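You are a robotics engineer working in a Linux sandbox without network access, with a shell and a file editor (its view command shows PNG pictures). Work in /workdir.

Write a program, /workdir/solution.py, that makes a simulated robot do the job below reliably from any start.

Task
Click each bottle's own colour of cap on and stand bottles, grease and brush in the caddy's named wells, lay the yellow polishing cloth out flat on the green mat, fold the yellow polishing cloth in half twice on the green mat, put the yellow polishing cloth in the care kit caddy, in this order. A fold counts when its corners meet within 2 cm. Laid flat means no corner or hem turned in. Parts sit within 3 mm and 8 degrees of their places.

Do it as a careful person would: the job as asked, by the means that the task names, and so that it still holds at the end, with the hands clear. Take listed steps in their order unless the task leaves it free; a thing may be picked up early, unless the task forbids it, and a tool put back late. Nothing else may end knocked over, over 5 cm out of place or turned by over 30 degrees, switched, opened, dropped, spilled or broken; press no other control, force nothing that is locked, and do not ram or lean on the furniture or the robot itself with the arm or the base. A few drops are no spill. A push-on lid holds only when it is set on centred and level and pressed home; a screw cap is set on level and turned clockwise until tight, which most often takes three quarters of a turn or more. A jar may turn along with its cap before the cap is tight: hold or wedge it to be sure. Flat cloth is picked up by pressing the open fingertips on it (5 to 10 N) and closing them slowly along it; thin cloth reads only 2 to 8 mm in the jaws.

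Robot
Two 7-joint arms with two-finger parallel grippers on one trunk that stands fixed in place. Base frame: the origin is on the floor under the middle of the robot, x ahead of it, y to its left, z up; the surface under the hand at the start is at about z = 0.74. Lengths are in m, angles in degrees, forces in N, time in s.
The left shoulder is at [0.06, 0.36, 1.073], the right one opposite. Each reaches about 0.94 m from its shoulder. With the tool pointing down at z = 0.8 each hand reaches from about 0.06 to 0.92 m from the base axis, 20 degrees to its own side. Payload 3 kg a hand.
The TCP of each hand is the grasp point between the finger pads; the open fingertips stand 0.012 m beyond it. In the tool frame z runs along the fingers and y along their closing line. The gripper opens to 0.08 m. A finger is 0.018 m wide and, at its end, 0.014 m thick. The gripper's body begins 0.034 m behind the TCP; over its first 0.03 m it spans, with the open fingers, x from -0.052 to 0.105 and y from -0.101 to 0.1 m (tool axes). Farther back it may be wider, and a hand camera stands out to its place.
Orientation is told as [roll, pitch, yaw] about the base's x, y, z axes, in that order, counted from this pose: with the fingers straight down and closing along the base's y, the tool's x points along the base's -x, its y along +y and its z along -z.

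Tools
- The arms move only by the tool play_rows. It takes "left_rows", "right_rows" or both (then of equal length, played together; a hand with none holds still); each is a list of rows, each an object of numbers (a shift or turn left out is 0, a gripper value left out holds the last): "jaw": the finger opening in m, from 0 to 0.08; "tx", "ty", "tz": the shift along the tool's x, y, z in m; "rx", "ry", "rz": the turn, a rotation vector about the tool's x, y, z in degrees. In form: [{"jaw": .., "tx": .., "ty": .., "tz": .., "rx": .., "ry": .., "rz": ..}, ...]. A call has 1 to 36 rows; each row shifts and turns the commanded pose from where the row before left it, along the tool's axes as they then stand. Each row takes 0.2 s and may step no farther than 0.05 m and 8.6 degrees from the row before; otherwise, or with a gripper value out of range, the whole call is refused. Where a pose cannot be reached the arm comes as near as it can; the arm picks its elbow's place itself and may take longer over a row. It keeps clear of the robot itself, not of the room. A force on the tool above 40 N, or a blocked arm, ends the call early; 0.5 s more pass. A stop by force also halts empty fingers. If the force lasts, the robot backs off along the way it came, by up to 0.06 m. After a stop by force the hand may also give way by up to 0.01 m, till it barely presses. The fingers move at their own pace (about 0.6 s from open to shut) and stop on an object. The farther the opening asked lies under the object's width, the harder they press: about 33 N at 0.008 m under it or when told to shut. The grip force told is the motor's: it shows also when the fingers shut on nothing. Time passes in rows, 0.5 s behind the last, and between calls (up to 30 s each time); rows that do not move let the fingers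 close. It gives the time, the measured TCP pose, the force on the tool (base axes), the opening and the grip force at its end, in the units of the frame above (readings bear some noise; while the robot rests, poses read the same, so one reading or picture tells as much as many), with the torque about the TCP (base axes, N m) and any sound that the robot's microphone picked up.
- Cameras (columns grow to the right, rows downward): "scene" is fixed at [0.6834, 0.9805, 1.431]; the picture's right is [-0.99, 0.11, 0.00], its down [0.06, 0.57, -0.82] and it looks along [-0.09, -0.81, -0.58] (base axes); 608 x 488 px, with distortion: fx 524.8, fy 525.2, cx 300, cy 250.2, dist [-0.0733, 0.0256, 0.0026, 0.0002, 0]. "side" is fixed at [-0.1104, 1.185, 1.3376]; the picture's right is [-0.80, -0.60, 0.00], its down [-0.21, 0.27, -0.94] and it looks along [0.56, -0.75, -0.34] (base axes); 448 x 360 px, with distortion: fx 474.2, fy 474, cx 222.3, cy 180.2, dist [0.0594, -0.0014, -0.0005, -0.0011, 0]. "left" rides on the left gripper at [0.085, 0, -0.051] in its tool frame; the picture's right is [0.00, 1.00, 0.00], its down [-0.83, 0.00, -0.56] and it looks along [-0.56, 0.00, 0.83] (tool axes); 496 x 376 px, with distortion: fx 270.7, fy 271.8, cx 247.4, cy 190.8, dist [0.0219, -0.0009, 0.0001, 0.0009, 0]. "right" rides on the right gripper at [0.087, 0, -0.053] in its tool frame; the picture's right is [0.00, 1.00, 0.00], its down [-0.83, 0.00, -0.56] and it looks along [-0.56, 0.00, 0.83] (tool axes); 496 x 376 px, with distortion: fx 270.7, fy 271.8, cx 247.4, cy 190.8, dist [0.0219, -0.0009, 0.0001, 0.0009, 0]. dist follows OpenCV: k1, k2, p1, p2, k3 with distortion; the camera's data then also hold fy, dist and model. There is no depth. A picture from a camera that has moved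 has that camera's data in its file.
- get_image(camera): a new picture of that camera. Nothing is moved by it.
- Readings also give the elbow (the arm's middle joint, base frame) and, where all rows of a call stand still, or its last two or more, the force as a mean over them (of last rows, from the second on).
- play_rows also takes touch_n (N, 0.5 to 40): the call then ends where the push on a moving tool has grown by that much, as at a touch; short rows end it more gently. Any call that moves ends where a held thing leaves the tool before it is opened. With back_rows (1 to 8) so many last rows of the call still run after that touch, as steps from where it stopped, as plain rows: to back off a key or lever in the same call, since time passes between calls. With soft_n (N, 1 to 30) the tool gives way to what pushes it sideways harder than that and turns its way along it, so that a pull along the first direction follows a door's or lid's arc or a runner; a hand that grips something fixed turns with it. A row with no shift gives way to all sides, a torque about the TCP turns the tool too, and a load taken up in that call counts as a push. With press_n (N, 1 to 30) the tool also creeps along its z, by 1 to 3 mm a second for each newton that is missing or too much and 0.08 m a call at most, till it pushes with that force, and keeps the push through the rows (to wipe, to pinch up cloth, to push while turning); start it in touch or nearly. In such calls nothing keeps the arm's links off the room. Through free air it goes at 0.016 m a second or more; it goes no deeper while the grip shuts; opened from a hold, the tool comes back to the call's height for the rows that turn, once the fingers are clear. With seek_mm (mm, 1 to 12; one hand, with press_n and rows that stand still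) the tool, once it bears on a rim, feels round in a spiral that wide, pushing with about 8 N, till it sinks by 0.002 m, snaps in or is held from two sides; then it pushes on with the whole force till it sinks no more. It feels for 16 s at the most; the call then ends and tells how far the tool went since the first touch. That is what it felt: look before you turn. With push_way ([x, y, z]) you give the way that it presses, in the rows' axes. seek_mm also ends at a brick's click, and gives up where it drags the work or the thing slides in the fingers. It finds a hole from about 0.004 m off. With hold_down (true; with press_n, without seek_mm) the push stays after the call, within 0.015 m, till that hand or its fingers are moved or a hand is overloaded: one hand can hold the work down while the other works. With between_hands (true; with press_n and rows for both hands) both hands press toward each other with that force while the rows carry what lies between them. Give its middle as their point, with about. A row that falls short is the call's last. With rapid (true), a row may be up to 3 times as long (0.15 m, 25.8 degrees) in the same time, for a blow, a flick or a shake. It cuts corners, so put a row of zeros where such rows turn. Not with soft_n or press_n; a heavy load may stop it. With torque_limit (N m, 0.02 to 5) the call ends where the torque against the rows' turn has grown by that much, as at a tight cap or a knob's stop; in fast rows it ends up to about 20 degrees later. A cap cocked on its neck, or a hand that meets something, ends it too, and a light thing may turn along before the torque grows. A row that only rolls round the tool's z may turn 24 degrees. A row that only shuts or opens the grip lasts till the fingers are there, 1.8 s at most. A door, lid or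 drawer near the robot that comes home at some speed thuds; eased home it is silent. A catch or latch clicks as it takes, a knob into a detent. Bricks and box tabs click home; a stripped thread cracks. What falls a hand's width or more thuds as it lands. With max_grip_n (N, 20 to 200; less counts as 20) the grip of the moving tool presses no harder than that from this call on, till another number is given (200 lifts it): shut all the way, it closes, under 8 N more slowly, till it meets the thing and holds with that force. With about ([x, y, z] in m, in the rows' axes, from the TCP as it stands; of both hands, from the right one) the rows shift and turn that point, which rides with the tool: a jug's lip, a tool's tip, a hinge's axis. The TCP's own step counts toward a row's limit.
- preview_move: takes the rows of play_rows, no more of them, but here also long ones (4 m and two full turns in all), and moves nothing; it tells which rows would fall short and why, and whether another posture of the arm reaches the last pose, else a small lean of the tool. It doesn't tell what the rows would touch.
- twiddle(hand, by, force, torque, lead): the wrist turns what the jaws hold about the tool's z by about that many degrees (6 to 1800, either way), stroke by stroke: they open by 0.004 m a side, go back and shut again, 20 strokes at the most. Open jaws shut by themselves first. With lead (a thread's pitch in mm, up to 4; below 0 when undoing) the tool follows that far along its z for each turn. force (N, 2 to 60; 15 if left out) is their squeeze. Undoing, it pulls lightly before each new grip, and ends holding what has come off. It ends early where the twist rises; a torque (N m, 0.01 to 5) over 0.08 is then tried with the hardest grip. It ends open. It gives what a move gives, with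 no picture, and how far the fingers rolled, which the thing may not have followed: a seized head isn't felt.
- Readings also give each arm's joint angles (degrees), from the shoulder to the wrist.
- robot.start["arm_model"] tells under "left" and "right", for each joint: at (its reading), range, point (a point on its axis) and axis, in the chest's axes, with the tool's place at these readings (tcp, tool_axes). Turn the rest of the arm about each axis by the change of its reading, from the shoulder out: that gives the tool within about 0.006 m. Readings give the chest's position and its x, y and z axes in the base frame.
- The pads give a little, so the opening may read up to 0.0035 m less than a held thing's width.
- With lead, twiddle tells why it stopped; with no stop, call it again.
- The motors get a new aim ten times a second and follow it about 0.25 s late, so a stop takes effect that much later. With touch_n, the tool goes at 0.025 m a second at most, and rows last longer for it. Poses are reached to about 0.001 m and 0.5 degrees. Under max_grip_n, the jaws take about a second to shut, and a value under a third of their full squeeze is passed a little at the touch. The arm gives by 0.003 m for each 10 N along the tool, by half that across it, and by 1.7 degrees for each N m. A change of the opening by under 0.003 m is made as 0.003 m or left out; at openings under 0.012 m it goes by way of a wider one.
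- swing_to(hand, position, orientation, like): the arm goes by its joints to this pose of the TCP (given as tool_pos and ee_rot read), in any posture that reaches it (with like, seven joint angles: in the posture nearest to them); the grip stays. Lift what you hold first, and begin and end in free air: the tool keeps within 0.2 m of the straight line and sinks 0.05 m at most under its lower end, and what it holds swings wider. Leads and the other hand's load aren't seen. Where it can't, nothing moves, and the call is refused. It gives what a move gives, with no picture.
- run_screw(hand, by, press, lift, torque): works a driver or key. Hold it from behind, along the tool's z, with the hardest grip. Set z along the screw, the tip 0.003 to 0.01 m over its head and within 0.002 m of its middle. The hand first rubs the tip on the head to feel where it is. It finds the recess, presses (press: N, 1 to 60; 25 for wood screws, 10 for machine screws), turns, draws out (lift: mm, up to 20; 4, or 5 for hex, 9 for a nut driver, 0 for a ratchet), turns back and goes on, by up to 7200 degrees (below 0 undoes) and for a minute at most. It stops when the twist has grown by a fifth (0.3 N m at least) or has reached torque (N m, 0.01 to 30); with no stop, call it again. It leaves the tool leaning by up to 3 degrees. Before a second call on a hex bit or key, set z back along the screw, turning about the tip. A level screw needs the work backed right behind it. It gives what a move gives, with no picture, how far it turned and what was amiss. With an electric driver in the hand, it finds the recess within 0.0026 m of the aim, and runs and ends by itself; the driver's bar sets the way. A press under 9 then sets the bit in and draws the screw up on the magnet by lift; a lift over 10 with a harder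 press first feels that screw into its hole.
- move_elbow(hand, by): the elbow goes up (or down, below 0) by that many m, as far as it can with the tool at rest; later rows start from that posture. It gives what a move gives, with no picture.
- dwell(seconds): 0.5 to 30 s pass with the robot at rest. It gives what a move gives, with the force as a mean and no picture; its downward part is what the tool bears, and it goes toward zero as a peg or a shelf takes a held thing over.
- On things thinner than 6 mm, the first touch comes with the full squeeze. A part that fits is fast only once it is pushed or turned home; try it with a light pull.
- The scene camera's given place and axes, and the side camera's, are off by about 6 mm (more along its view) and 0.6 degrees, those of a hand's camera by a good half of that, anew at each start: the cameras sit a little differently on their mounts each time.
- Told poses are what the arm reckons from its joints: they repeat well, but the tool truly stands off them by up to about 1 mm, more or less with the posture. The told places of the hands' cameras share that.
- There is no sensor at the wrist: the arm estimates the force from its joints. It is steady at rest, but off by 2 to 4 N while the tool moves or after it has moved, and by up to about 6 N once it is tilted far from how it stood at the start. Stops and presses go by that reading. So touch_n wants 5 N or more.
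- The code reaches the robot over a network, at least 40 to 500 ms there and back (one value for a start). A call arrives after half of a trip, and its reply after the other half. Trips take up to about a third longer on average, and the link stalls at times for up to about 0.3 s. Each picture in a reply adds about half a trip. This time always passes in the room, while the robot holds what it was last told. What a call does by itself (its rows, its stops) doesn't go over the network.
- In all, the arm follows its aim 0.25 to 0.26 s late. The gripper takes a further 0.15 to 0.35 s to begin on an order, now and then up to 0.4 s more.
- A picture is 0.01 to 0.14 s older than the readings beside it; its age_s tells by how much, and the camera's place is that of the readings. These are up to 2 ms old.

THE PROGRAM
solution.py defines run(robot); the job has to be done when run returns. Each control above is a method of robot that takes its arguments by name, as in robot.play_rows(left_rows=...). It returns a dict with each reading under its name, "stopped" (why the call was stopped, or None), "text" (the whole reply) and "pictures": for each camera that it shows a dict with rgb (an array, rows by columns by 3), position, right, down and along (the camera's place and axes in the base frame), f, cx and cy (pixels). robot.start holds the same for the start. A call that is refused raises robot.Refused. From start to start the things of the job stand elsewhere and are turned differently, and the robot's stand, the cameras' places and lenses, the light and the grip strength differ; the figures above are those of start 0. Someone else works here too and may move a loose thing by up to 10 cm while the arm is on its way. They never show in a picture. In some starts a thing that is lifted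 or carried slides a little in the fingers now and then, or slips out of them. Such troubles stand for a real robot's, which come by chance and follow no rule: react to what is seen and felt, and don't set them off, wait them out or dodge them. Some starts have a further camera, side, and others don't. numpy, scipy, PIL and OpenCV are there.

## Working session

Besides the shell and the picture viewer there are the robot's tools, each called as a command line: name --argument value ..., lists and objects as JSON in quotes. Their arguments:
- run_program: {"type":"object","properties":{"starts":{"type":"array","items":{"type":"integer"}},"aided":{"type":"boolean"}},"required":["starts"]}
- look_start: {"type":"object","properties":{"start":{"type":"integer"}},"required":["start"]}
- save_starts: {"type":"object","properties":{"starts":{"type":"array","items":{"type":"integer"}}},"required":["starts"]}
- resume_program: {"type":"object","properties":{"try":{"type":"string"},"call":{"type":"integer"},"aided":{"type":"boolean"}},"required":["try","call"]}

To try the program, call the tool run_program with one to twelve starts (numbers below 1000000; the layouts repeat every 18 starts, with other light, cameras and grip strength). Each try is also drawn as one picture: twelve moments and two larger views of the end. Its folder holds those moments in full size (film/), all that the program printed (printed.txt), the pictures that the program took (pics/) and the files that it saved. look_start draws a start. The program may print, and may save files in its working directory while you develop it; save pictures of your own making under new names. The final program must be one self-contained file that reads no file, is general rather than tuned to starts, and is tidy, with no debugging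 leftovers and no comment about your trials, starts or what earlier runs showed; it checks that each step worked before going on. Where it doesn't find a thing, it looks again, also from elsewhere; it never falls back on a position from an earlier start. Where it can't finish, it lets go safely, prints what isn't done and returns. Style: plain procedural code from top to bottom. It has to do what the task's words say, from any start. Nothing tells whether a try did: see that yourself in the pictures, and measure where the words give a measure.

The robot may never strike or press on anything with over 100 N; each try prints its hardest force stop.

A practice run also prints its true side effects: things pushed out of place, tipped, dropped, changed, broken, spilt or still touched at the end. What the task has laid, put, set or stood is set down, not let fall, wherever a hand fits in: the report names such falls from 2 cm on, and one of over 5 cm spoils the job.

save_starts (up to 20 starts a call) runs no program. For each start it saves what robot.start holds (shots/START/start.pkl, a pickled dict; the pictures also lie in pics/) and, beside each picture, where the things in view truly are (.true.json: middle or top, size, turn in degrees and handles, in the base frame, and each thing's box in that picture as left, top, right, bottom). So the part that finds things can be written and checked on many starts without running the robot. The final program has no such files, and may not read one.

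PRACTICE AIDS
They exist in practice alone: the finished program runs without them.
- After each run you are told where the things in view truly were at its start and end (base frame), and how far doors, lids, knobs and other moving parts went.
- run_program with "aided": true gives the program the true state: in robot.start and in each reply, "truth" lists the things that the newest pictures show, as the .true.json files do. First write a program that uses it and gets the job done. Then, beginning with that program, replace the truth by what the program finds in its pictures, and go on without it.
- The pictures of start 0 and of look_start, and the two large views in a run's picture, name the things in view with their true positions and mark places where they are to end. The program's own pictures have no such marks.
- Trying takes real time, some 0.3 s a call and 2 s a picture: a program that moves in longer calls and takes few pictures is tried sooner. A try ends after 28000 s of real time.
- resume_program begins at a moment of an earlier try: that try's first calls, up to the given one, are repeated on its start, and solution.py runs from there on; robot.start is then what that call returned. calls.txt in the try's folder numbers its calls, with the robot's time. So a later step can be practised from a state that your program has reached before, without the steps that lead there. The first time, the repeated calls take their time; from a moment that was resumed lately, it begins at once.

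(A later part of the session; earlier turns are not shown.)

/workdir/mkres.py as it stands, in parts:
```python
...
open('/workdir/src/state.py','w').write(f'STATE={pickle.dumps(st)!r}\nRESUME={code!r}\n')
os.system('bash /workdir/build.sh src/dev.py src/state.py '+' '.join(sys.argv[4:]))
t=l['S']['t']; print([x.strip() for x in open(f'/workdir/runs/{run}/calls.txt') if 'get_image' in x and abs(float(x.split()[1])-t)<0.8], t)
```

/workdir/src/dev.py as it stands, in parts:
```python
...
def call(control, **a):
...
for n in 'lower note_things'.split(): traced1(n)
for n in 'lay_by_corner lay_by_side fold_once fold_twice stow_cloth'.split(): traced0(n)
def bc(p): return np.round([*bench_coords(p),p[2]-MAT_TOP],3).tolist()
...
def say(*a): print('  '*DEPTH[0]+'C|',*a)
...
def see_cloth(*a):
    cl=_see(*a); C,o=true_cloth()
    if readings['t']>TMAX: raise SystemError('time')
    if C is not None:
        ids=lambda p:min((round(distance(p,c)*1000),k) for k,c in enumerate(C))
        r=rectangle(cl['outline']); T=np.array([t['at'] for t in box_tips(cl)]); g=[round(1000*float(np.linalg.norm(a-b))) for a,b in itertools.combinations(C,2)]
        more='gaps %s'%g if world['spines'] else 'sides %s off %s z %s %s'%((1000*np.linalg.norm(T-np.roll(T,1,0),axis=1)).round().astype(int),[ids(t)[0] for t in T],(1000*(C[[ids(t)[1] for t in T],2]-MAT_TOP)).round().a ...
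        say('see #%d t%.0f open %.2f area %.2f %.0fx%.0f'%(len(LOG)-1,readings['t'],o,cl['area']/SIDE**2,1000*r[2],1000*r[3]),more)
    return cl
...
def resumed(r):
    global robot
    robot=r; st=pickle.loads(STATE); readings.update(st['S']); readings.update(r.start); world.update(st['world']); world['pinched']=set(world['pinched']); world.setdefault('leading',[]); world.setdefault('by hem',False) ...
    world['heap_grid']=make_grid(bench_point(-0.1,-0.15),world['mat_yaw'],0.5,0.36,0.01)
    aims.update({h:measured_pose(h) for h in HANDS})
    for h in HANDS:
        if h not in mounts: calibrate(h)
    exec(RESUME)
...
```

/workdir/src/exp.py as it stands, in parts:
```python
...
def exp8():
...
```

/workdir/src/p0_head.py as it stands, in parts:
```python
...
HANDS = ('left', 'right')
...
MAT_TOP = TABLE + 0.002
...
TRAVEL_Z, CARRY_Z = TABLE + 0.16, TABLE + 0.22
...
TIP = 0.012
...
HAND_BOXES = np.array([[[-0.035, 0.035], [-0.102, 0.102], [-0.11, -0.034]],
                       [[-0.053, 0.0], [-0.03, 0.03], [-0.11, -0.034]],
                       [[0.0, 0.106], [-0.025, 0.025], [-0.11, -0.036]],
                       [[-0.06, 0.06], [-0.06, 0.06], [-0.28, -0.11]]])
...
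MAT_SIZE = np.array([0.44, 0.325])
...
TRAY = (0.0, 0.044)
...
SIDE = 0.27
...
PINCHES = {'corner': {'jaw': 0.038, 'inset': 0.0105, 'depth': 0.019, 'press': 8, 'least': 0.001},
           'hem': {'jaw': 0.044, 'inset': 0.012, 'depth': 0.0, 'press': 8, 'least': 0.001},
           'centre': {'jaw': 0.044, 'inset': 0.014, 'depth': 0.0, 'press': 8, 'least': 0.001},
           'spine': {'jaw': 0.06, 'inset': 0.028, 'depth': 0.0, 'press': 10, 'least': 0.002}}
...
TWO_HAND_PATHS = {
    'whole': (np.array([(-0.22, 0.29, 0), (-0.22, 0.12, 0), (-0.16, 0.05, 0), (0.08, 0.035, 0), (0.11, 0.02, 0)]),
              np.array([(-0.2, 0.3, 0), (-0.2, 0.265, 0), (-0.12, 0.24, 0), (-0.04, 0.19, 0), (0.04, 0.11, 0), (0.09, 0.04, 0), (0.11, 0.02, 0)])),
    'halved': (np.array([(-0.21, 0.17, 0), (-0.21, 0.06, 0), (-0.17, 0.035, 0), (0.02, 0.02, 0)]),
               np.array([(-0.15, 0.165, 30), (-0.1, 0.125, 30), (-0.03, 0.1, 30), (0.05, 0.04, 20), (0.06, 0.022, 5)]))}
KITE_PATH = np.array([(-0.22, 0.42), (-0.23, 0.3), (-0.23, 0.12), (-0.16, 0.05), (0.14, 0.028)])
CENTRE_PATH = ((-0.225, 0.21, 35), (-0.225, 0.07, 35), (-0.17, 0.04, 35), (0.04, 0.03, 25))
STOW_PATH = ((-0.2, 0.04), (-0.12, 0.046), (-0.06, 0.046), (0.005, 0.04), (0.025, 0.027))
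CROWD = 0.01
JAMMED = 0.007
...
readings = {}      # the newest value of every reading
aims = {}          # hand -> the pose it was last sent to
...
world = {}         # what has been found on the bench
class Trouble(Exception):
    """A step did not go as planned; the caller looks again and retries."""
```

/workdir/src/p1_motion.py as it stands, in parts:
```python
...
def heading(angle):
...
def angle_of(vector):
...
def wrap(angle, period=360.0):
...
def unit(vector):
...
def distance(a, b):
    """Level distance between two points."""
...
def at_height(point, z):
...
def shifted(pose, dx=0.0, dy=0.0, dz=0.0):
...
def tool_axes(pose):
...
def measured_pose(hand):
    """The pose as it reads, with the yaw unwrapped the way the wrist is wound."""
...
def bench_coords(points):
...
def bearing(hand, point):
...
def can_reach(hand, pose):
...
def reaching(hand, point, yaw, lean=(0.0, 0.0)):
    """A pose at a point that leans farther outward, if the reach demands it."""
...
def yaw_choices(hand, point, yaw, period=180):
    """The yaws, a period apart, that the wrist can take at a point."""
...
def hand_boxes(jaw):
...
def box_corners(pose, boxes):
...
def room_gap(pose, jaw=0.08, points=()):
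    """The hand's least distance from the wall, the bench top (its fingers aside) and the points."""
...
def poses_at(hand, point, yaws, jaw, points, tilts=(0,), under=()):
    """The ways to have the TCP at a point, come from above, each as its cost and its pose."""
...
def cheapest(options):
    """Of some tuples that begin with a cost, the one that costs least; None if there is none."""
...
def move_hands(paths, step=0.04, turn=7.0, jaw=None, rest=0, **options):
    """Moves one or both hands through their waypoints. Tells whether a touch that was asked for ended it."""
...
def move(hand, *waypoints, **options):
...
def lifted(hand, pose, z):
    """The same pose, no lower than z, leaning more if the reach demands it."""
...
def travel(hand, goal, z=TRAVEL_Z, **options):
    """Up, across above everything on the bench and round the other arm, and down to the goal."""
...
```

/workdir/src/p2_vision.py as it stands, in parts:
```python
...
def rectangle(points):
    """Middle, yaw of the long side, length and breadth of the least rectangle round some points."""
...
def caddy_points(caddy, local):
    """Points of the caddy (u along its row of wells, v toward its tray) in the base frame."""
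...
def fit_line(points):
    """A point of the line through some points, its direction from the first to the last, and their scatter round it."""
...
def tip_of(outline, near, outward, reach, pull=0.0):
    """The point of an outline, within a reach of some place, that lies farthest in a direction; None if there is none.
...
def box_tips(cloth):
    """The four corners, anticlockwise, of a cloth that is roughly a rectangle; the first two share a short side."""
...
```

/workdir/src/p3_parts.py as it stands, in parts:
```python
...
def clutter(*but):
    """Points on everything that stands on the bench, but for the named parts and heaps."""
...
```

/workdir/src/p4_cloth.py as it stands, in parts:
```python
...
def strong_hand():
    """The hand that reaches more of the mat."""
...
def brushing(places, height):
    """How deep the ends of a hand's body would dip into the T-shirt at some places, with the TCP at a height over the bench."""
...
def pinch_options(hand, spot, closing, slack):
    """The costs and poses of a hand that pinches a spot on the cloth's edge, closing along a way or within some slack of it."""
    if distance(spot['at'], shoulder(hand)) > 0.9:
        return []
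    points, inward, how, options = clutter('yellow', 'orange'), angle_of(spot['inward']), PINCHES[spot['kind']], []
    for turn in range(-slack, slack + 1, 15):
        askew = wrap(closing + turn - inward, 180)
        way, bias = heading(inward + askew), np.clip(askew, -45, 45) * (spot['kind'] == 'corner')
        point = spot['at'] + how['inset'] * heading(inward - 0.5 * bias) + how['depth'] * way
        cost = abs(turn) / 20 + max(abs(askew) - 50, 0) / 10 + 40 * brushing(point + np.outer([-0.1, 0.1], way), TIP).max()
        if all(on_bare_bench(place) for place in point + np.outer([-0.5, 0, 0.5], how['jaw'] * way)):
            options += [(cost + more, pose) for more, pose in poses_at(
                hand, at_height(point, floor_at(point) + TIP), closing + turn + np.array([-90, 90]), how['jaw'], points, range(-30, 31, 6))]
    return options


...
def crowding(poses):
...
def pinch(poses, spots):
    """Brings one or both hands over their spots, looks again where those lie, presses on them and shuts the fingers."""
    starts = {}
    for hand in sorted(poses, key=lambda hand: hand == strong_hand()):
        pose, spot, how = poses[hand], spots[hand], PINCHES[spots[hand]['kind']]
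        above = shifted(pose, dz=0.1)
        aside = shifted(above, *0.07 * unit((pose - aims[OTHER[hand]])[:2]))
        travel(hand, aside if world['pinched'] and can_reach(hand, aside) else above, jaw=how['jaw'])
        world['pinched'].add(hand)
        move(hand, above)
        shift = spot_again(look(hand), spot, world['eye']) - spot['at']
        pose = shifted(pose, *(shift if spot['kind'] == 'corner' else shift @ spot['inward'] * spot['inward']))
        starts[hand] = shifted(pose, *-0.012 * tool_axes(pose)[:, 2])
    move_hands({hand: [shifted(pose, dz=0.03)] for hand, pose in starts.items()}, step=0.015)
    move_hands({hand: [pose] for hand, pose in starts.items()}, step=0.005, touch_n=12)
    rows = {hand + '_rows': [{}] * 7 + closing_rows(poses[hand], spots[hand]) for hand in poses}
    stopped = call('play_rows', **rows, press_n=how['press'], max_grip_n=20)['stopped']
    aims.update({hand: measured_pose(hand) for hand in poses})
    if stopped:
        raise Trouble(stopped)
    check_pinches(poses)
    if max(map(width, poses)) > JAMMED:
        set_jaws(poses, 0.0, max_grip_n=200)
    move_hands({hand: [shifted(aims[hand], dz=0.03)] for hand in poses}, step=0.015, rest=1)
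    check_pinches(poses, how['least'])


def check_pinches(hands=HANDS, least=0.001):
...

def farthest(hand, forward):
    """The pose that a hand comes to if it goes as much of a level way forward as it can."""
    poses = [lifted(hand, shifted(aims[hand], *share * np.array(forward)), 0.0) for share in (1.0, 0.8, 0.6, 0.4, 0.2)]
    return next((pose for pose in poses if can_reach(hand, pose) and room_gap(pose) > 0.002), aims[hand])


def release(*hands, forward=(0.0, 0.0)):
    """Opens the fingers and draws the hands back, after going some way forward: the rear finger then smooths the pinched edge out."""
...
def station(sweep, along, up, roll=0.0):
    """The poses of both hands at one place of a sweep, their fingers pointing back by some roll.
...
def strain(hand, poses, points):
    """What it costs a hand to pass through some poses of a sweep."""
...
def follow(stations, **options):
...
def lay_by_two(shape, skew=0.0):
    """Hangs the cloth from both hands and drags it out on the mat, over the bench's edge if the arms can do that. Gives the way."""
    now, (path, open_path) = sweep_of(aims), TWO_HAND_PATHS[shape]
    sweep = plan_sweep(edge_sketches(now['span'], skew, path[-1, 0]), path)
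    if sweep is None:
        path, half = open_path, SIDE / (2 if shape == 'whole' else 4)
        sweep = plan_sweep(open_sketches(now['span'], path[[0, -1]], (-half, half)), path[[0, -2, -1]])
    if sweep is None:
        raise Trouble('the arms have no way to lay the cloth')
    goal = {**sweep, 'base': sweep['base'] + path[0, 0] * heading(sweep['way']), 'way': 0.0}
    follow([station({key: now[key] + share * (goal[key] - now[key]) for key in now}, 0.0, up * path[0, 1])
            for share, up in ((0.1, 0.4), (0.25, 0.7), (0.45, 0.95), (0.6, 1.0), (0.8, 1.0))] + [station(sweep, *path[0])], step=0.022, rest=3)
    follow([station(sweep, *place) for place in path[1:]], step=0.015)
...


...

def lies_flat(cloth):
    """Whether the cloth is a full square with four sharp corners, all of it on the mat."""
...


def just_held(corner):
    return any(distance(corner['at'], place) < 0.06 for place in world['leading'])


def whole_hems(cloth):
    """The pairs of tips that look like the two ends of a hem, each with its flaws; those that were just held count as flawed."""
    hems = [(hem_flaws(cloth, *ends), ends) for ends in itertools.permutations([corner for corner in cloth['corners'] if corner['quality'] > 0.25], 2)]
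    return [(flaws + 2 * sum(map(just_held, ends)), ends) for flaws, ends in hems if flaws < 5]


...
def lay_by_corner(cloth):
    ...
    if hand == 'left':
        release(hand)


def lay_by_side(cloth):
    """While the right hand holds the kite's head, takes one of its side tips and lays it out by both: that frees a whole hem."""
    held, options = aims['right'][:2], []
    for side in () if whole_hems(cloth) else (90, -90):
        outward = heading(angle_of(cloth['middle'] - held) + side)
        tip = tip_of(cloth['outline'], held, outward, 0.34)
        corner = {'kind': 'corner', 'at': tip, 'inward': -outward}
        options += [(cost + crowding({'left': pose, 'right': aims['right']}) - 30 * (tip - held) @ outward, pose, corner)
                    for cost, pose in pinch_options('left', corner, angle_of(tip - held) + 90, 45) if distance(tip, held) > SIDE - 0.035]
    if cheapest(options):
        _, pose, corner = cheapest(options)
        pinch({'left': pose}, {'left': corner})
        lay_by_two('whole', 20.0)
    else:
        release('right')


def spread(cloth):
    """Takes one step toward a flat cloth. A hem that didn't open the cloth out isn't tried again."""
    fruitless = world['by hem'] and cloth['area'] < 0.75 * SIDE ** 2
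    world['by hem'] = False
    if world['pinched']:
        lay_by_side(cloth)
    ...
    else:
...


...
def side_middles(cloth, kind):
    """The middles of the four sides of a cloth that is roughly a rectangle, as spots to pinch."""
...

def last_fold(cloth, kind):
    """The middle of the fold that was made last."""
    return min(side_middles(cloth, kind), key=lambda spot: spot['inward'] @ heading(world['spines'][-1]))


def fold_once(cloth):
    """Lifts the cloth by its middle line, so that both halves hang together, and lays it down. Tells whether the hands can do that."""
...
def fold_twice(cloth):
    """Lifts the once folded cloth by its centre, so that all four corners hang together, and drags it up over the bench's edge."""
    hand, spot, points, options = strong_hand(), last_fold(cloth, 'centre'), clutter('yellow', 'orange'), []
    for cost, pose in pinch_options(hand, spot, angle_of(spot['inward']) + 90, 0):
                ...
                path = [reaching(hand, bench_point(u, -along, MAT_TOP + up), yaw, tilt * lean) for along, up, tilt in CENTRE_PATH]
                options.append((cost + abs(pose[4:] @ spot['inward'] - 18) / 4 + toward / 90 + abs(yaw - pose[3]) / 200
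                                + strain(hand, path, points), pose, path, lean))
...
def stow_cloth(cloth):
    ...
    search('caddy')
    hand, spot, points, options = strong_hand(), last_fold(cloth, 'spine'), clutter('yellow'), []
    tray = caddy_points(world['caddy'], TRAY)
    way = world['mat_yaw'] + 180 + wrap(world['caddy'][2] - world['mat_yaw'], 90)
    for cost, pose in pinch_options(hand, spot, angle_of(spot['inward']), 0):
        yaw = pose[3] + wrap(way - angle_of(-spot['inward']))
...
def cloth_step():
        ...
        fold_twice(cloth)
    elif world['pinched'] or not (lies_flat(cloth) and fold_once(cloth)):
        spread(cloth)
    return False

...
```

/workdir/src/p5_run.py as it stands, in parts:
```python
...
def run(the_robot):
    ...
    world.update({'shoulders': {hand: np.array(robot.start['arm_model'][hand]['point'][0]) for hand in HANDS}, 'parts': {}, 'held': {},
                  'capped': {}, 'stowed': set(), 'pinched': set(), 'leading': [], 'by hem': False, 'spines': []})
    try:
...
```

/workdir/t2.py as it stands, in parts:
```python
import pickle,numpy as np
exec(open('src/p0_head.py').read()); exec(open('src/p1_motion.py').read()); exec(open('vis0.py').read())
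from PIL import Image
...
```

View /workdir/v/a.png

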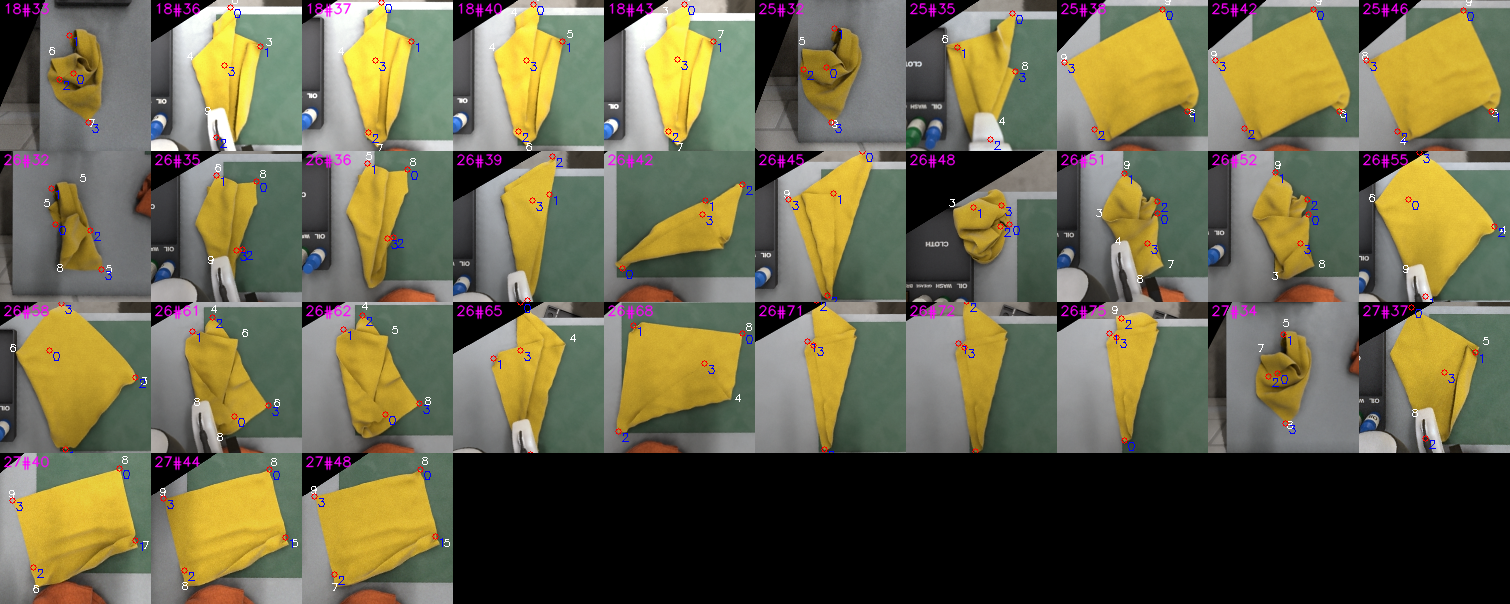

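```bash
cd /workdir && cp -r src src_bak8 && python3 - <<'E'
import re
p='src/p2_vision.py'; s=open(p).read()
s+='''

def square_corners(cloth):
    """Where the four hems of a cloth that lies nearly flat would meet, anticlockwise, each with how far the outline falls short of it."""
    points, (middle, yaw, _, _) = cloth['outline'], rectangle(cloth['outline'])
    offsets, angles = points - middle, yaw + np.arange(0, 360, 90)
    hems = [fit_line(points[(offsets @ heading(angle) > 0.08) & (np.abs(offsets @ heading(angle + 90)) < 0.11)]) for angle in angles]
    meets = [a + first * np.linalg.lstsq(np.column_stack([first, -second]), b - a, rcond=None)[0][0]
             for (a, first, _), (b, second, _) in zip(hems, hems[1:] + hems[:1])]
    return [{'at': meet, 'inward': unit(middle - meet), 'short': np.linalg.norm(points - meet, axis=1).min()} for meet in meets]
'''
open(p,'w').write(s)

p='src/p4_cloth.py'; s=open(p).read()
a=s.index('def lies_flat'); b=s.index('def just_held')
s=s[:a]+'''def lies_open(cloth):
    """Whether the cloth is a full square with straight hems, all of it on the mat. Its corners may still be curled."""
    if cloth['area'] < 0.99 * SIDE ** 2 or (np.abs(bench_coords(cloth['outline'])) > MAT_SIZE / 2 + 0.012).any():
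        return False
    corners = np.array([corner['at'] for corner in square_corners(cloth)])
    return np.linalg.norm(corners - np.roll(corners, 1, axis=0), axis=1).min() > SIDE - 0.004


def curled_corners(cloth):
    return [corner for corner in square_corners(cloth) if corner['short'] > CURLED]


def smooth_corner(corner):
    """Strokes a curled corner outward with shut fingers that skim the cloth."""
    points, outward, options = clutter('yellow', 'orange'), -corner['inward'], []
    for hand, turn in itertools.product(HANDS, (0, -30, 30, -60, 60, 90)):
        yaws = angle_of(outward) + turn + np.array([0, 180])
        for cost, pose in poses_at(hand, at_height(corner['at'], SKIM + TIP), yaws, 0.0, points, range(-30, 31, 10)):
            start = shifted(skimming(pose, SKIM), *-0.06 * outward)
            if can_reach(hand, shifted(start, dz=0.05)) and room_gap(start, 0.0, points) > 0.003:
                ends = pose[:2] + np.outer([-0.1, 0.1], tool_axes(pose)[:2, 1])
                options.append((cost + abs(turn) / 60 + 40 * brushing(ends, TIP).max(), hand, start))
    if not options:
        raise Trouble('no hand can smooth the corner')
    _, hand, start = cheapest(options)
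    end = shifted(start, *0.06 * outward)
    travel(hand, shifted(start, dz=0.05), jaw=0.0)
    move(hand, shifted(start, dz=0.01), start, end, shifted(end, dz=0.03), step=0.01)
    move(hand, lifted(hand, end, TRAVEL_Z))


'''+s[b:]

s=s.replace('''def farthest(hand, forward):''','''def skimming(pose, z, jaw=0.0):
    """The same pose at the height where its lowest fingertip is at z."""
    return shifted(pose, dz=z - box_corners(pose, hand_boxes(jaw)[len(HAND_BOXES):])[:, 2].min())


def farthest(hand, forward):''')

a=s.index('def lay_by_side'); b=s.index('def spread')
s=s[:a]+'''def lay_by_side(cloth):
    """While the right hand holds the kite's head, takes one of its side tips and lays it out by both: that frees a whole hem."""
    held, options = aims['right'][:2], []
    tail = np.linalg.norm(cloth['outline'] - held, axis=1).max()
    for side in () if whole_hems(cloth) else (90, -90):
        outward = heading(angle_of(cloth['middle'] - held) + side)
        tip = tip_of(cloth['outline'], held, outward, min(0.31, max(tail - 0.03, 0.25)))
        if tip is not None and distance(tip, held) > 0.17:
            quality = max((corner['quality'] for corner in cloth['corners'] if distance(corner['at'], tip) < 0.015), default=0.0)
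            merit = 30 * (tip - held) @ outward + 2 * quality - 25 * abs(distance(tip, held) - SIDE + 0.01)
            corner = {'kind': 'corner', 'at': tip, 'inward': -outward}
            options += [(cost + crowding({'left': pose, 'right': aims['right']}) - merit, pose, corner)
                        for cost, pose in pinch_options('left', corner, angle_of(tip - held) + 90, 45)]
    if cheapest(options):
        _, pose, corner = cheapest(options)
        pinch({'left': pose}, {'left': corner})
        lay_by_two('roughly', 10.0)
    else:
        release('right')


'''+s[b:]

s=s.replace('''    return [(flaws + 2 * sum(map(just_held, ends)), ends) for flaws, ends in hems if flaws < 5]
''','''    hems = [hem for hem in hems if hem[0] < 5]
    if cloth['area'] > 0.9 * SIDE ** 2:
        tips = box_tips(cloth)
        hems += [(6 + ((distance(a['at'], b['at']) - SIDE) / 0.012) ** 2, (a, b)) for a, b in zip(tips, tips[1:] + tips[:1])]
    return [(flaws + 2 * sum(map(just_held, ends)), ends) for flaws, ends in hems]
''')
s=s.replace("path, half = open_path, SIDE / (2 if shape == 'whole' else 4)","path, half = open_path, SIDE / (4 if shape == 'halved' else 2)")
s=s.replace('''    elif world['pinched'] or not (lies_flat(cloth) and fold_once(cloth)):
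        spread(cloth)
''','''    elif world['pinched'] or not lies_open(cloth) or world['strokes'] > 5:
        spread(cloth)
    elif curled_corners(cloth):
        world['strokes'] += 2
        for corner in curled_corners(cloth):
            smooth_corner(corner)
    elif not fold_once(cloth):
        spread(cloth)
''').replace("world['strokes'] > 5","world['strokes'] > 2").replace("world['strokes'] += 2","world['strokes'] += 1")
s=s.replace("    world['by hem'] = False\n","    world['by hem'], world['strokes'] = False, 0\n")

# fold 2 and stow
s=s.replace("+ toward / 90 +","+ abs(toward - TOWARD) / 90 +")
s=s.replace('''def last_fold(cloth, kind):
    """The middle of the fold that was made last."""
    return min(side_middles(cloth, kind), key=lambda spot: spot['inward'] @ heading(world['spines'][-1]))''','''def fold_middle(cloth, kind, spine):
    """The middle of the fold that faces some way."""
    return min(side_middles(cloth, kind), key=lambda spot: spot['inward'] @ heading(spine))''')
s=s.replace("last_fold(cloth, 'centre')","fold_middle(cloth, 'centre', world['spines'][0])")
s=s.replace('''    hand, spot, points, options = strong_hand(), last_fold(cloth, 'spine'), clutter('yellow'), []
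    tray = caddy_points(world['caddy'], TRAY)
    way = world['mat_yaw'] + 180 + wrap(world['caddy'][2] - world['mat_yaw'], 90)
''','''    tray, way = caddy_points(world['caddy'], TRAY), world['mat_yaw'] + 180 + wrap(world['caddy'][2] - world['mat_yaw'], 90)
    hand, points, options = strong_hand(), clutter('yellow'), []
    spot = fold_middle(cloth, 'spine', min(world['spines'], key=lambda spine: abs(wrap(spine - way))))
''')
open(p,'w').write(s)

p='src/p0_head.py'; s=open(p).read()
s=s.replace("CROWD = 0.01","SKIM, CURLED, TOWARD = MAT_TOP + 0.0055, 0.0075, 180\nCROWD = 0.01")
s=s.replace("(0.08, 0.035, 0), (0.11, 0.02, 0)]),","(0.07, 0.035, 0), (0.1, 0.02, 0)]),")
s=s.replace("KITE_PATH =","TWO_HAND_PATHS['roughly'] = (TWO_HAND_PATHS['whole'][0] + np.outer([0, 0, 0, 1, 1], [0.035, 0, 0]), TWO_HAND_PATHS['whole'][1])\nKITE_PATH =")
open(p,'w').write(s)
p='src/p5_run.py'; s=open(p).read()
s=s.replace("'by hem': False,","'by hem': False, 'strokes': 0,")
open(p,'w').write(s)
E
cat t22.py dry.py | head -120
```

```text
from dry import *
import sys
def sw(s): return 'base %s way %.0f line %.0f span %.3f L%s R%s'%(bench_coords(s['base']).round(3),s['way']-world['mat_yaw'],s['line']-world['mat_yaw'],s['span'],s['left'],s['right'])
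_ps=G['plan_sweep']; LAST=[None]
def ps(*a,**k):
    t=time.time(); r=_ps(*a,**k)
    if r is None: print('     no plan'); return r
    LAST[0]=r; print('     plan',sw(r),'gap %.3f'%min(arms_gap(station(r,*p)) for p in a[1]),'lean',[round(max(np.linalg.norm(station(r,*p)[h][4:]) for p in a[1])) for h in HANDS],'%.1fs'%(time.time()-t)); return r
G['plan_sweep']=ps
_p=G['pinch']
def pn(*a): _p(*a); print('     pinch',[show(h) for h in a[0]])
G['pinch']=pn
def rect(s,a,b,w):
    P=[bench_coords(s['base']+x*heading(s['way'])+y*heading(s['way']+90)) for x,y in((a,-w),(b,-w),(b,w),(a,w))]; world['cloth']=bench_point(*np.mean(P,0))[:2]; return polygon(P)
def ccw(P):
    P=np.array(P); return P if cv2.contourArea(P.astype(np.float32),True)>0 else P[::-1]
_rel=G['release']; HELD={}
def rel(*h,**k): HELD.update({x:bench_coords(aims[x]) for x in h}); _rel(*h,**k)
G['release']=rel
for n in sys.argv[1]:
    setup(STANDS[n]); arm(); print('==',n); t0=time.time()
    try:
        world['cloth']=bench_point(-0.42,-0.3)[:2]
        CL[0]=polygon([(-0.424,-0.441),(-0.36,-0.36),(-0.369,-0.22),(-0.414,-0.199),(-0.479,-0.278)])
        cloth_step(); print('  laid',show('left'),show('right'),list(world['pinched']))
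        a=bench_coords(aims['right']); d=unit(bench_coords(world['cloth'])-a); e=np.array([-d[1],d[0]])
        CL[0]=polygon(ccw([a,a+0.26*d-0.105*e,a+0.365*d,a+0.26*d+0.105*e])); cloth_step(); print('  side',show('left'),show('right'),list(world['pinched']))
        a,b=HELD['right'],HELD['left']; w=-heading(LAST[0]['way']-world['mat_yaw']); x=unit(b-a); sg=np.sign(x[0]*w[1]-x[1]*w[0]); x=heading(angle_of(x)-20*sg); y=heading(angle_of(x)+90*sg)
        CL[0]=polygon(ccw([a,a+0.272*x+0.1*y,a+0.272*(x+y),a+0.272*y])); cloth_step(); print('  hem',world['by hem'])
        CL[0]=rect(LAST[0],-0.137,0.137,0.137); print('  relay',lay_by_hem(see_cloth()))
        CL[0]=rect(LAST[0],-0.137,0.137,0.137); print('  fold1',lies_flat(CL[0])); cloth_step()
        x=(np.mean([bench_point(*p)[:2] for p in HELD.values()],0)-LAST[0]['base'])@heading(LAST[0]['way'])
        CL[0]=rect(LAST[0],x-0.125,x+0.018,0.14); print('  fold2'); cloth_step(); print('    ',show(strong_hand()))
        a=HELD[strong_hand()]+[0,-0.03]; CL[0]=polygon(ccw([a,a+[0.103,0.103],a+[0,0.206],a+[-0.103,0.103]])); print('  stow',np.round(np.array(world['spines'])-world['mat_yaw'])); cloth_step(); print('    ',show(strong_hand()))
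    except Trouble as e: print('  TROUBLE',e)
    print('  time',round(time.time()-t0,1))
# kinematic dry run
from off import *
G=load(*all_parts()); globals().update(G)
def setup(s):
    st=pickle.load(open(f'shots/{s}/start.pkl','rb')); readings.update(st); world.clear(); T=start_truth(s)+start_truth(s+18)
    world.update(shoulders={hand: np.array(st['arm_model'][hand]['point'][0]) for hand in HANDS},parts={}, held={}, pinched=set(), leading=[], spines=[], **{'by hem':False}, capped={'oil':1,'wash':1}, stowed=set(WELLS))
    G['measured_pose']=measured_pose; G['measured']=measured; G['width']=width; aims.update({hand: measured_pose(hand) for hand in HANDS}); mounts.clear(); G['hiding']=hiding
    class R: start=st
    G['robot']=R; find_bench()
    for c in('left','right'): note_heaps(prepared(st['pictures'][c],c))
    t=[t for t in T if t['name']=='care kit caddy' and 'centre' in t][0]; world['caddy']=np.r_[t['centre'][:2],t['yaw']+180]
    t=[t for t in T if t['name']=='green mat'][0]; world['mat']=np.array(t['top'][:2]); world['mat_yaw']=t['yaw']-90
    for n in WELLS: world['parts'][n]=well_place(n)
    world['heaps']['yellow'][:]=0
    G.update(measured=lambda h:(aims[h][:3],tool_axes(aims[h])),width=lambda h:0.0035,hiding=lambda v,*a:v); return T
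STRETCH=[0.24]; VERB=[0]
def fake_move(paths,step=0.04,turn=7.0,jaw=None,rest=0,**o):
    import traceback
    pts=clutter('yellow','orange'); now=dict(aims); worst=[1,1,0]
    if o.get('touch_n')==5 and len(world['pinched'])==2 and len(paths)==1:
        h=list(paths)[0]; g=paths[h][-1]; p=aims[OTHER[h]][:2]+STRETCH[0]*unit((g-aims[OTHER[h]])[:2]); paths={h:[make_pose(at_height(p,g[2]),g[3],g[4:])]}
    elif o.get('touch_n')==5:
        paths={h:[make_pose(at_height(p[-1],max(p[-1][2],0.756)),p[-1][3],p[-1][4:])] for h,p in paths.items()}
    for wp in zip(*paths.values()):
        for f in np.linspace(0,1,8)[1:]:
            P=dict(now); P.update({h:now[h]+f*(g-now[h]) for h,g in zip(paths,wp)})
            worst[0]=min(worst[0],arms_gap(P))
            for h in paths:
                worst[1]=min(worst[1],room_gap(P[h],0.03,pts),1 if wrist_clears(h,P[h],pts) else -1)
                worst[2]=max(worst[2],np.linalg.norm(wrist_of(h,P[h][:3],tool_axes(P[h]))-shoulder(h))-REACH)
        now.update(zip(paths,wp))
    aims.update(now); who=[f.name for f in traceback.extract_stack()[-5:-1] if f.name not in('move','<module>')]
    if worst[0]<0.012 or worst[1]<0.002 or worst[2]>0.006 or VERB[0]: print('    ',who[-2:],list(paths),'arms %.3f room %.3f over %.3f'%tuple(worst), *( [show(h) for h in paths] ))
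    return 'touch_n' in o
def show(h): p=aims[h]; return '%s(%.3f,%.3f,%.3f y%.0f l%.0f)'%(h[0],*bench_coords(p),p[2],p[3]-world['mat_yaw'],np.linalg.norm(p[4:]))
def polygon(uv):
    P=np.array([bench_point(*p)[:2] for p in uv]); out=np.concatenate([np.linspace(a,b,max(2,round(distance(a,b)/0.002)),endpoint=False) for a,b in zip(P,np.roll(P,-1,0))])
    return {'outline':out,'whole':True,'area':cv2.contourArea(P.astype(np.float32)),'corners':find_corners(out,np.ones(len(out),bool)),'middle':P.mean(0)}
CL=[None]
G.update(move_hands=fake_move,set_jaws=lambda *a,**k:None,width=lambda h:0.002,raise_elbow=lambda h:None,look=lambda h:{'at':aims[h][:3]},spot_again=lambda v,c,e:c['at'],find_cloth=lambda v:CL[0],note_heaps=lambda v:None,hiding=lambda v,*a:v,
         miss=lambda h,p:np.abs(aims[h]-p).max(),measured=lambda h:(aims[h][:3],tool_axes(aims[h])))
STANDS={'A':4,'B':1,'C':7,'D':8,'E':13}

def fake_call(control,**a):
    if a.get('press_n'):
        for h in HANDS:
            if h+'_rows' in a: aims[h]=shifted(aims[h],*0.01*tool_axes(aims[h])[:,2])
    return {'stopped':None}
_mp=G['measured_pose']
def arm(): G.update(call=fake_call,measured_pose=lambda h:aims[h],search=lambda *a:None)
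```

```bash
cd /workdir && python3 - <<'E'
p='src/p4_cloth.py'; s=open(p).read()
s=s.replace('''    release(hand)
    world['cloth'], world['spines'] = tray''','''    release(hand, forward=0.028 * heading(way))
    world['cloth'], world['spines'] = tray''')
# pinch deeper after misses
s=s.replace("point = spot['at'] + how['inset'] * heading(inward - 0.5 * bias) + how['depth'] * way",
 "point = spot['at'] + (how['inset'] + 0.005 * min(world['misses'], 3)) * heading(inward - 0.5 * bias) + how['depth'] * way")
s=s.replace('''    check_pinches(poses)
    if max(map''','''    world['misses'] += 1
    check_pinches(poses)
    if max(map''')
s=s.replace('''    check_pinches(poses, how['least'])
''','''    check_pinches(poses, how['least'])
    world['misses'] = 0
''')
open(p,'w').write(s)
p='src/p5_run.py'; s=open(p).read()
s=s.replace("'strokes': 0,","'strokes': 0, 'misses': 0,")
open(p,'w').write(s)
p='src/dev.py'; s=open(p).read()
a=s.index("        more='gaps"); b=s.index("        say('see #%d")
s=s[:a]+'''        if len(world['spines'])==2:
            ax=np.array([heading(a) for a in world['spines']]); o_=np.argsort(-C[:,2]); more='gap %d top-down %s'%(max(g),[(1000*np.r_[ax@(c[:2]-C[:,:2].mean(0)),c[2]-MAT_TOP]).round().astype(int).tolist() for c in C[o_]])
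        elif world['spines']: more='gaps %s'%sorted(g)[:2]
        elif cl['area']>0.97*SIDE**2 and not world['pinched']:
            Q=square_corners(cl); P=np.array([q['at'] for q in Q]); B=bench_coords(cl['outline'])
            more='min %d u %d v %d..%d %s %s'%(1000*np.linalg.norm(P-np.roll(P,1,0),axis=1).min(),1000*B[:,0].min(),1000*B[:,1].min(),1000*B[:,1].max(),' '.join('%sc%d:%d/%d/%d'%('*'*just_held(q),ids(q['at'])[1],1000*q['short'],ids(q['at'])[0],1000*(C[ids(q['at'])[1],2]-MAT_TOP)) for q in Q),'OPEN'*bool(lies_open(cl)))
        else: more='hems '+' '.join('%.1f%s'%(f,'TF'[max(ids(e['at'])[0] for e in ends)>12]) for f,ends in whole_hems(cl))
'''+s[b:]
s=s.replace("'lay_by_corner lay_by_side fold_once","'lay_by_corner smooth_corner lay_by_side fold_once")
s=s.replace("world.setdefault('spines',[]);","world.setdefault('spines',[]); world.setdefault('strokes',0); world.setdefault('misses',0);")
open(p,'w').write(s)
open('src/exp8.py','w').write('''
TMAX=1050; RNG=[None]; VAR={}
def pick_var(n):
    if RNG[0] is None: RNG[0]=np.random.default_rng(int(1e6*abs(world['mat'][0]+world['mat'][1])))
    return int(RNG[0].integers(n))
_lbh=lay_by_hem
def lay_by_hem(cloth):
    VAR['P']=pick_var(2); VAR['R']=pick_var(3); say('hem P%d R%d'%(VAR['P'],VAR['R']))
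    keep=dict(PINCHES['corner']); PINCHES['corner'].update([{'jaw':0.038,'depth':0.019},{'jaw':0.03,'depth':0.0115}][VAR['P']])
    try: return _lbh(cloth)
    finally: PINCHES['corner'].update(keep); VAR.clear()
_rel=release
def release(*hands,forward=(0.0,0.0)):
    if not VAR.get('R') or not np.any(forward): return _rel(*hands,forward=forward)
    w=unit(np.array(forward))
    if VAR['R']==1:
        move_hands({h:[skimming(aims[h],SKIM)] for h in hands},step=0.005); return _rel(*hands,forward=0.035*w)
    move_hands({h:[skimming(aims[h],MAT_TOP+0.003)] for h in hands},step=0.005)
    rows={h+'_rows':[{}]*4+[{'jaw':float(o),'ty':float(0.004*np.sign(tool_axes(aims[h])[:2,1]@w))} for o in np.linspace(0.012,0.044,5)]+[{}]*2 for h in hands}
    call('play_rows',**rows,press_n=5); aims.update({h:measured_pose(h) for h in hands})
    up={h:shifted(aims[h],*-0.05*tool_axes(aims[h])[:,2]) for h in hands}
    move_hands({h:[up[h],lifted(h,up[h],TRAVEL_Z)] for h in hands},step=0.012); world['pinched']-=set(hands)
_ft=fold_twice
def fold_twice(cloth):
    global TOWARD
    TOWARD=180*(pick_var(3)>0); _ft(cloth); say('toward',TOWARD,'first fold faces %.0f'%wrap(world['spines'][0]-world['mat_yaw']))
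_stow=stow_cloth
def stow_cloth(cloth):
    if readings['t']<640: say('AGAIN'); world['spines'],world['leading']=[],[]; return
    _stow(cloth)
''')
E
sed -i "s/'by hem':False}/'by hem':False,'strokes':0,'misses':0}/" dry.py
sed -i "s/print('  fold1',lies_flat(CL\[0\])); cloth_step()/[smooth_corner(c) for c in square_corners(CL[0])]; print('  fold1',lies_open(CL[0]),len(curled_corners(CL[0]))); cloth_step()/" t22.py
python3 t22.py ABCDE 2>&1 | cut -c1-170; cat build.sh
```

```text
== A
     pinch ['r(-0.407,-0.228,0.784 y13 l0)']
  laid l(-0.183,0.623,1.100 y15 l0) r(-0.215,-0.140,0.770 y15 l1) ['right']
     pinch ['l(-0.247,0.134,0.784 y-77 l0)']
     plan base [-0.072  0.024] way -90 line -170 span 0.276 L[0. 6.] R[180.   0.] gap 0.033 lean [17, 7] 0.5s
  side l(0.054,-0.094,0.900 y-170 l25) r(-0.212,-0.159,0.900 y10 l5) []
     pinch ['l(0.094,0.065,0.786 y-190 l0)', 'r(-0.152,0.107,0.788 y5 l18)']
     plan base [-0.084  0.   ] way -90 line -180 span 0.249 L[ 0. 24.] R[180.  12.] gap 0.031 lean [25, 12] 0.7s
  hem True
     pinch ['l(0.044,0.114,0.787 y-180 l6)', 'r(-0.211,0.114,0.787 y-0 l6)']
     plan base [-0.08  0.  ] way -90 line -180 span 0.255 L[ 0. 24.] R[180.  12.] gap 0.033 lean [25, 12] 0.7s
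  relay True
  TROUBLE no hand can smooth the corner
  time 5.3
== B
     pinch ['r(-0.407,-0.228,0.784 y13 l0)']
  laid l(-0.106,0.543,1.100 y15 l0) r(-0.200,-0.140,0.770 y15 l1) ['right']
     pinch ['l(-0.264,0.129,0.784 y-71 l0)']
     plan base [-0.072  0.024] way -90 line -170 span 0.276 L[0. 6.] R[180.   0.] gap 0.025 lean [6, 15] 0.7s
  side l(0.068,-0.111,0.900 y-170 l6) r(-0.208,-0.160,0.900 y10 l0) []
     pinch ['l(0.094,0.065,0.786 y-190 l0)', 'r(-0.156,0.109,0.788 y-10 l24)']
     plan base [-0.081 -0.   ] way -90 line -180 span 0.253 L[ 0. 24.] R[180.   0.] gap 0.012 lean [24, 15] 0.6s
     ['lay_by_two', 'follow'] ['left', 'right'] arms -0.006 room 0.047 over 0.000 l(0.045,0.220,1.032 y-180 l24) r(-0.208,0.220,1.032 y0 l15)
  hem True
     pinch ['l(0.046,0.114,0.787 y-180 l12)', 'r(-0.209,0.114,0.787 y0 l6)']
     plan base [-0.08 -0.  ] way -90 line -180 span 0.255 L[ 0. 24.] R[180.   0.] gap 0.013 lean [24, 15] 0.6s
     ['lay_by_two', 'follow'] ['left', 'right'] arms 0.004 room 0.061 over 0.000 l(0.047,0.220,1.032 y-180 l24) r(-0.208,0.220,1.032 y0 l15)
  relay True
  fold1 True 0
     pinch ['l(0.045,-0.001,0.787 y-180 l6)', 'r(-0.206,0.001,0.787 y-0 l6)']
     plan base [-0.083  0.   ] way -90 line -180 span 0.250 L[0. 6.] R[180.  24.] gap 0.040 lean [6, 24] 0.5s
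  fold2
     pinch ['l(-0.083,-0.025,0.788 y-90 l18)']
     l(-0.069,-0.065,0.900 y-180 l25)
  stow [-135.  -45.]
     pinch ['l(-0.121,0.001,0.786 y-45 l0)']
     l(-0.471,0.052,0.900 y-90 l0)
  time 7.2
== C
     pinch ['r(-0.407,-0.228,0.784 y13 l0)']
  laid l(-0.155,0.543,1.100 y15 l0) r(-0.250,-0.140,0.770 y180 l1) ['right']
     pinch ['l(-0.160,0.121,0.786 y-115 l0)']
     plan base [-0.072  0.024] way -90 line -170 span 0.276 L[0. 0.] R[360.   0.] gap 0.048 lean [3, 29] 0.8s
  side l(0.059,-0.107,0.900 y-170 l8) r(-0.222,-0.159,0.900 y190 l16) []
     pinch ['l(0.065,-0.060,0.786 y-170 l0)', 'r(-0.202,-0.112,0.788 y10 l18)']
     plan base [-0.072  0.   ] way -90 line -180 span 0.272 L[0. 6.] R[180.   0.] gap 0.033 lean [7, 29] 0.6s
  hem True
     pinch ['l(0.055,0.114,0.786 y-180 l0)', 'r(-0.200,0.114,0.789 y180 l30)']
     plan base [-0.08 -0.  ] way -90 line -180 span 0.256 L[0. 0.] R[360.   0.] gap 0.026 lean [2, 29] 0.7s
  relay True
  fold1 True 0
     pinch ['l(0.045,-0.001,0.786 y-180 l0)', 'r(-0.206,0.001,0.788 y-0 l18)']
     plan base [-0.083  0.   ] way -90 line -180 span 0.251 L[0. 0.] R[180.   6.] gap 0.031 lean [0, 30] 0.7s
  fold2
     pinch ['l(-0.083,-0.025,0.788 y-90 l18)']
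     l(-0.069,-0.065,0.900 y-180 l25)
  stow [-135.  -45.]
     pinch ['l(-0.121,0.001,0.786 y-45 l0)']
     l(-0.471,0.052,0.900 y-90 l0)
  time 7.1
== D
     pinch ['r(-0.407,-0.228,0.784 y13 l0)']
  laid l(-0.106,0.593,1.100 y15 l0) r(-0.205,-0.140,0.770 y15 l1) ['right']
     pinch ['l(-0.255,0.131,0.784 y-74 l0)']
     plan base [-0.072  0.024] way -90 line -170 span 0.276 L[0. 6.] R[180.   0.] gap 0.027 lean [6, 10] 0.7s
  side l(0.062,-0.103,0.900 y-170 l10) r(-0.210,-0.160,0.900 y10 l2) []
     pinch ['l(0.094,0.065,0.786 y-190 l0)', 'r(-0.156,0.109,0.788 y-10 l24)']
     plan base [-0.081  0.   ] way -90 line -180 span 0.253 L[ 0. 18.] R[180.   0.] gap 0.012 lean [18, 10] 0.6s
     ['lay_by_two', 'follow'] ['left', 'right'] arms -0.002 room 0.047 over 0.000 l(0.045,0.220,1.032 y-180 l18) r(-0.208,0.220,1.032 y0 l10)
  hem True
     pinch ['l(0.046,0.114,0.787 y-180 l6)', 'r(-0.209,0.114,0.787 y-0 l6)']
     plan base [-0.08  0.  ] way -90 line -180 span 0.255 L[ 0. 18.] R[180.   0.] gap 0.012 lean [18, 10] 0.6s
     ['lay_by_two', 'follow'] ['left', 'right'] arms 0.008 room 0.061 over 0.000 l(0.047,0.220,1.032 y-180 l18) r(-0.208,0.220,1.032 y0 l10)
  relay True
  fold1 True 0
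     pinch ['l(0.045,-0.001,0.786 y-180 l0)', 'r(-0.206,-0.001,0.787 y-0 l6)']
     plan base [-0.083  0.   ] way -90 line -180 span 0.250 L[0. 0.] R[180.  24.] gap 0.041 lean [0, 24] 0.6s
  fold2
     pinch ['l(-0.083,-0.025,0.788 y-90 l18)']
     l(-0.069,-0.065,0.900 y-180 l25)
  stow [-135.  -45.]
     pinch ['l(-0.121,0.001,0.786 y-45 l0)']
     l(-0.472,0.051,0.900 y-90 l0)
  time 7.3
== E
     pinch ['r(-0.404,-0.226,0.784 y28 l0)']
  laid l(-0.410,0.542,1.100 y0 l0) r(-0.160,-0.140,0.770 y15 l0) ['right']
     pinch ['l(-0.237,0.125,0.784 y-68 l0)']
     no plan
     plan base [-0.074  0.006] way -0 line -90 span 0.276 L[0. 0.] R[0. 0.] gap 0.108 lean [23, 0] 1.8s
  side l(0.022,0.154,0.900 y-90 l25) r(0.061,-0.132,0.900 y-90 l0) []
     pinch ['l(0.010,0.142,0.788 y-60 l18)', 'r(0.015,-0.122,0.786 y90 l0)']
     no plan
     plan base [-0.074  0.012] way -0 line -90 span 0.264 L[ 0. 12.] R[180.   0.] gap 0.156 lean [25, 0] 1.9s
  hem True
     pinch ['l(-0.188,0.139,0.786 y-90 l0)', 'r(-0.188,-0.115,0.786 y90 l0)']
     no plan
     plan base [-0.074  0.018] way -0 line -90 span 0.255 L[0. 0.] R[180.   0.] gap 0.105 lean [22, 0] 2.0s
  relay True
  fold1 True 0
     pinch ['l(-0.073,0.143,0.786 y-90 l0)', 'r(-0.075,-0.107,0.786 y90 l0)']
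     no plan
     plan base [-0.146  0.018] way -0 line -90 span 0.250 L[0. 0.] R[180.   0.] gap 0.100 lean [30, 30] 1.6s
  fold2
     pinch ['r(-0.081,0.018,0.788 y0 l18)']
     r(-0.069,-0.065,0.900 y180 l25)
  stow [-135.  -45.]
     pinch ['r(-0.122,0.002,0.786 y135 l0)']
     r(-0.471,0.051,0.900 y90 l0)
  time 14.2
cd /workdir; cat src/p[0-9]_*.py $@ > solution.py; python3 -m pyflakes solution.py 2>/dev/null | head; python3 -c "import solution"
```

```bash
cd /workdir && python3 - <<'E'
p='src/p4_cloth.py'; s=open(p).read()
a=s.index("    points, outward, options = clutter('yellow', 'orange'), -corner['inward'], []"); b=s.index('def just_held')
s=s[:a]+'''    points, inward, options = clutter('yellow', 'orange'), corner['inward'], []
    for hand, turn in itertools.product(HANDS, range(-90, 90, 15)):
        for yaw in yaw_choices(hand, corner['at'], angle_of(inward) + turn):
            start, end = (skimming(reaching(hand, at_height(corner['at'] + depth * inward, SKIM + 0.02), yaw), SKIM) for depth in (0.06, 0.002))
            path = [lifted(hand, start, SKIM + 0.06), shifted(start, dz=0.01), start, end, lifted(hand, end, SKIM + 0.04)]
            cost = abs(turn) / 60 + abs(yaw - bearing(hand, end)) / 120 + 40 * brushing(end[:2] + np.outer([-0.1, 0.1], heading(yaw + 90)), TIP).max()
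            options.append((cost + strain(hand, path, points), hand, path))
    if not cheapest(options):
        raise Trouble('no hand can smooth the corner')
    _, hand, path = cheapest(options)
    travel(hand, path[0], jaw=0.0)
    move(hand, *path[1:], step=0.01)
    move(hand, lifted(hand, path[-1], TRAVEL_Z))


'''+s[b:]
s=s.replace('''    follow([station({key: now[key] + share * (goal[key] - now[key]) for key in now}, 0.0, up * path[0, 1])
''','''    follow([station({key: now[key] + min(share * (2 if key in HANDS else 1), 1) * (goal[key] - now[key]) for key in now}, 0.0, up * path[0, 1])
''')
open(p,'w').write(s)
E
python3 t22.py ABCDE 2>&1 | grep -v "pinch\|plan" | cut -c1-170
```

```text
== A
  laid l(-0.183,0.623,1.100 y15 l0) r(-0.215,-0.140,0.770 y15 l1) ['right']
  side l(0.054,-0.094,0.900 y-170 l25) r(-0.212,-0.159,0.900 y10 l5) []
  hem True
  relay True
  fold1 True 0
  fold2
     l(-0.069,-0.065,0.900 y-180 l25)
  stow [-135.  -45.]
     l(-0.471,0.052,0.900 y-90 l0)
  time 7.5
== B
  laid l(-0.106,0.543,1.100 y15 l0) r(-0.200,-0.140,0.770 y15 l1) ['right']
  side l(0.068,-0.111,0.900 y-170 l6) r(-0.208,-0.160,0.900 y10 l0) []
     ['lay_by_two', 'follow'] ['left', 'right'] arms -0.000 room 0.047 over 0.000 l(0.045,0.220,1.032 y-180 l24) r(-0.208,0.220,1.032 y0 l15)
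  hem True
     ['lay_by_two', 'follow'] ['left', 'right'] arms 0.008 room 0.061 over 0.000 l(0.047,0.220,1.032 y-180 l24) r(-0.208,0.220,1.032 y0 l15)
  relay True
  fold1 True 0
  fold2
     l(-0.069,-0.065,0.900 y-180 l25)
  stow [-135.  -45.]
     l(-0.471,0.052,0.900 y-90 l0)
  time 7.9
== C
  laid l(-0.155,0.543,1.100 y15 l0) r(-0.250,-0.140,0.770 y180 l1) ['right']
  side l(0.059,-0.107,0.900 y-170 l8) r(-0.222,-0.159,0.900 y190 l16) []
  hem True
  relay True
  fold1 True 0
  fold2
     l(-0.069,-0.065,0.900 y-180 l25)
  stow [-135.  -45.]
     l(-0.471,0.052,0.900 y-90 l0)
  time 7.5
== D
  laid l(-0.106,0.593,1.100 y15 l0) r(-0.205,-0.140,0.770 y15 l1) ['right']
  side l(0.062,-0.103,0.900 y-170 l10) r(-0.210,-0.160,0.900 y10 l2) []
     ['lay_by_two', 'follow'] ['left', 'right'] arms -0.003 room 0.047 over 0.000 l(0.045,0.220,1.032 y-180 l18) r(-0.208,0.220,1.032 y0 l10)
  hem True
     ['lay_by_two', 'follow'] ['left', 'right'] arms 0.012 room 0.061 over 0.000 l(0.047,0.220,1.032 y-180 l18) r(-0.208,0.220,1.032 y0 l10)
  relay True
  fold1 True 0
  fold2
     l(-0.069,-0.065,0.900 y-180 l25)
  stow [-135.  -45.]
     l(-0.472,0.051,0.900 y-90 l0)
  time 7.7
== E
  laid l(-0.410,0.542,1.100 y0 l0) r(-0.160,-0.140,0.770 y15 l0) ['right']
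  side l(0.022,0.154,0.900 y-90 l25) r(0.061,-0.132,0.900 y-90 l0) []
  hem True
  relay True
  fold1 True 0
  fold2
     r(-0.069,-0.065,0.900 y180 l25)
  stow [-135.  -45.]
     r(-0.471,0.051,0.900 y90 l0)
  time 13.6
```

```bash
cd /workdir && bash build.sh src/dev.py src/exp8.py
```

```text
(no output)
```

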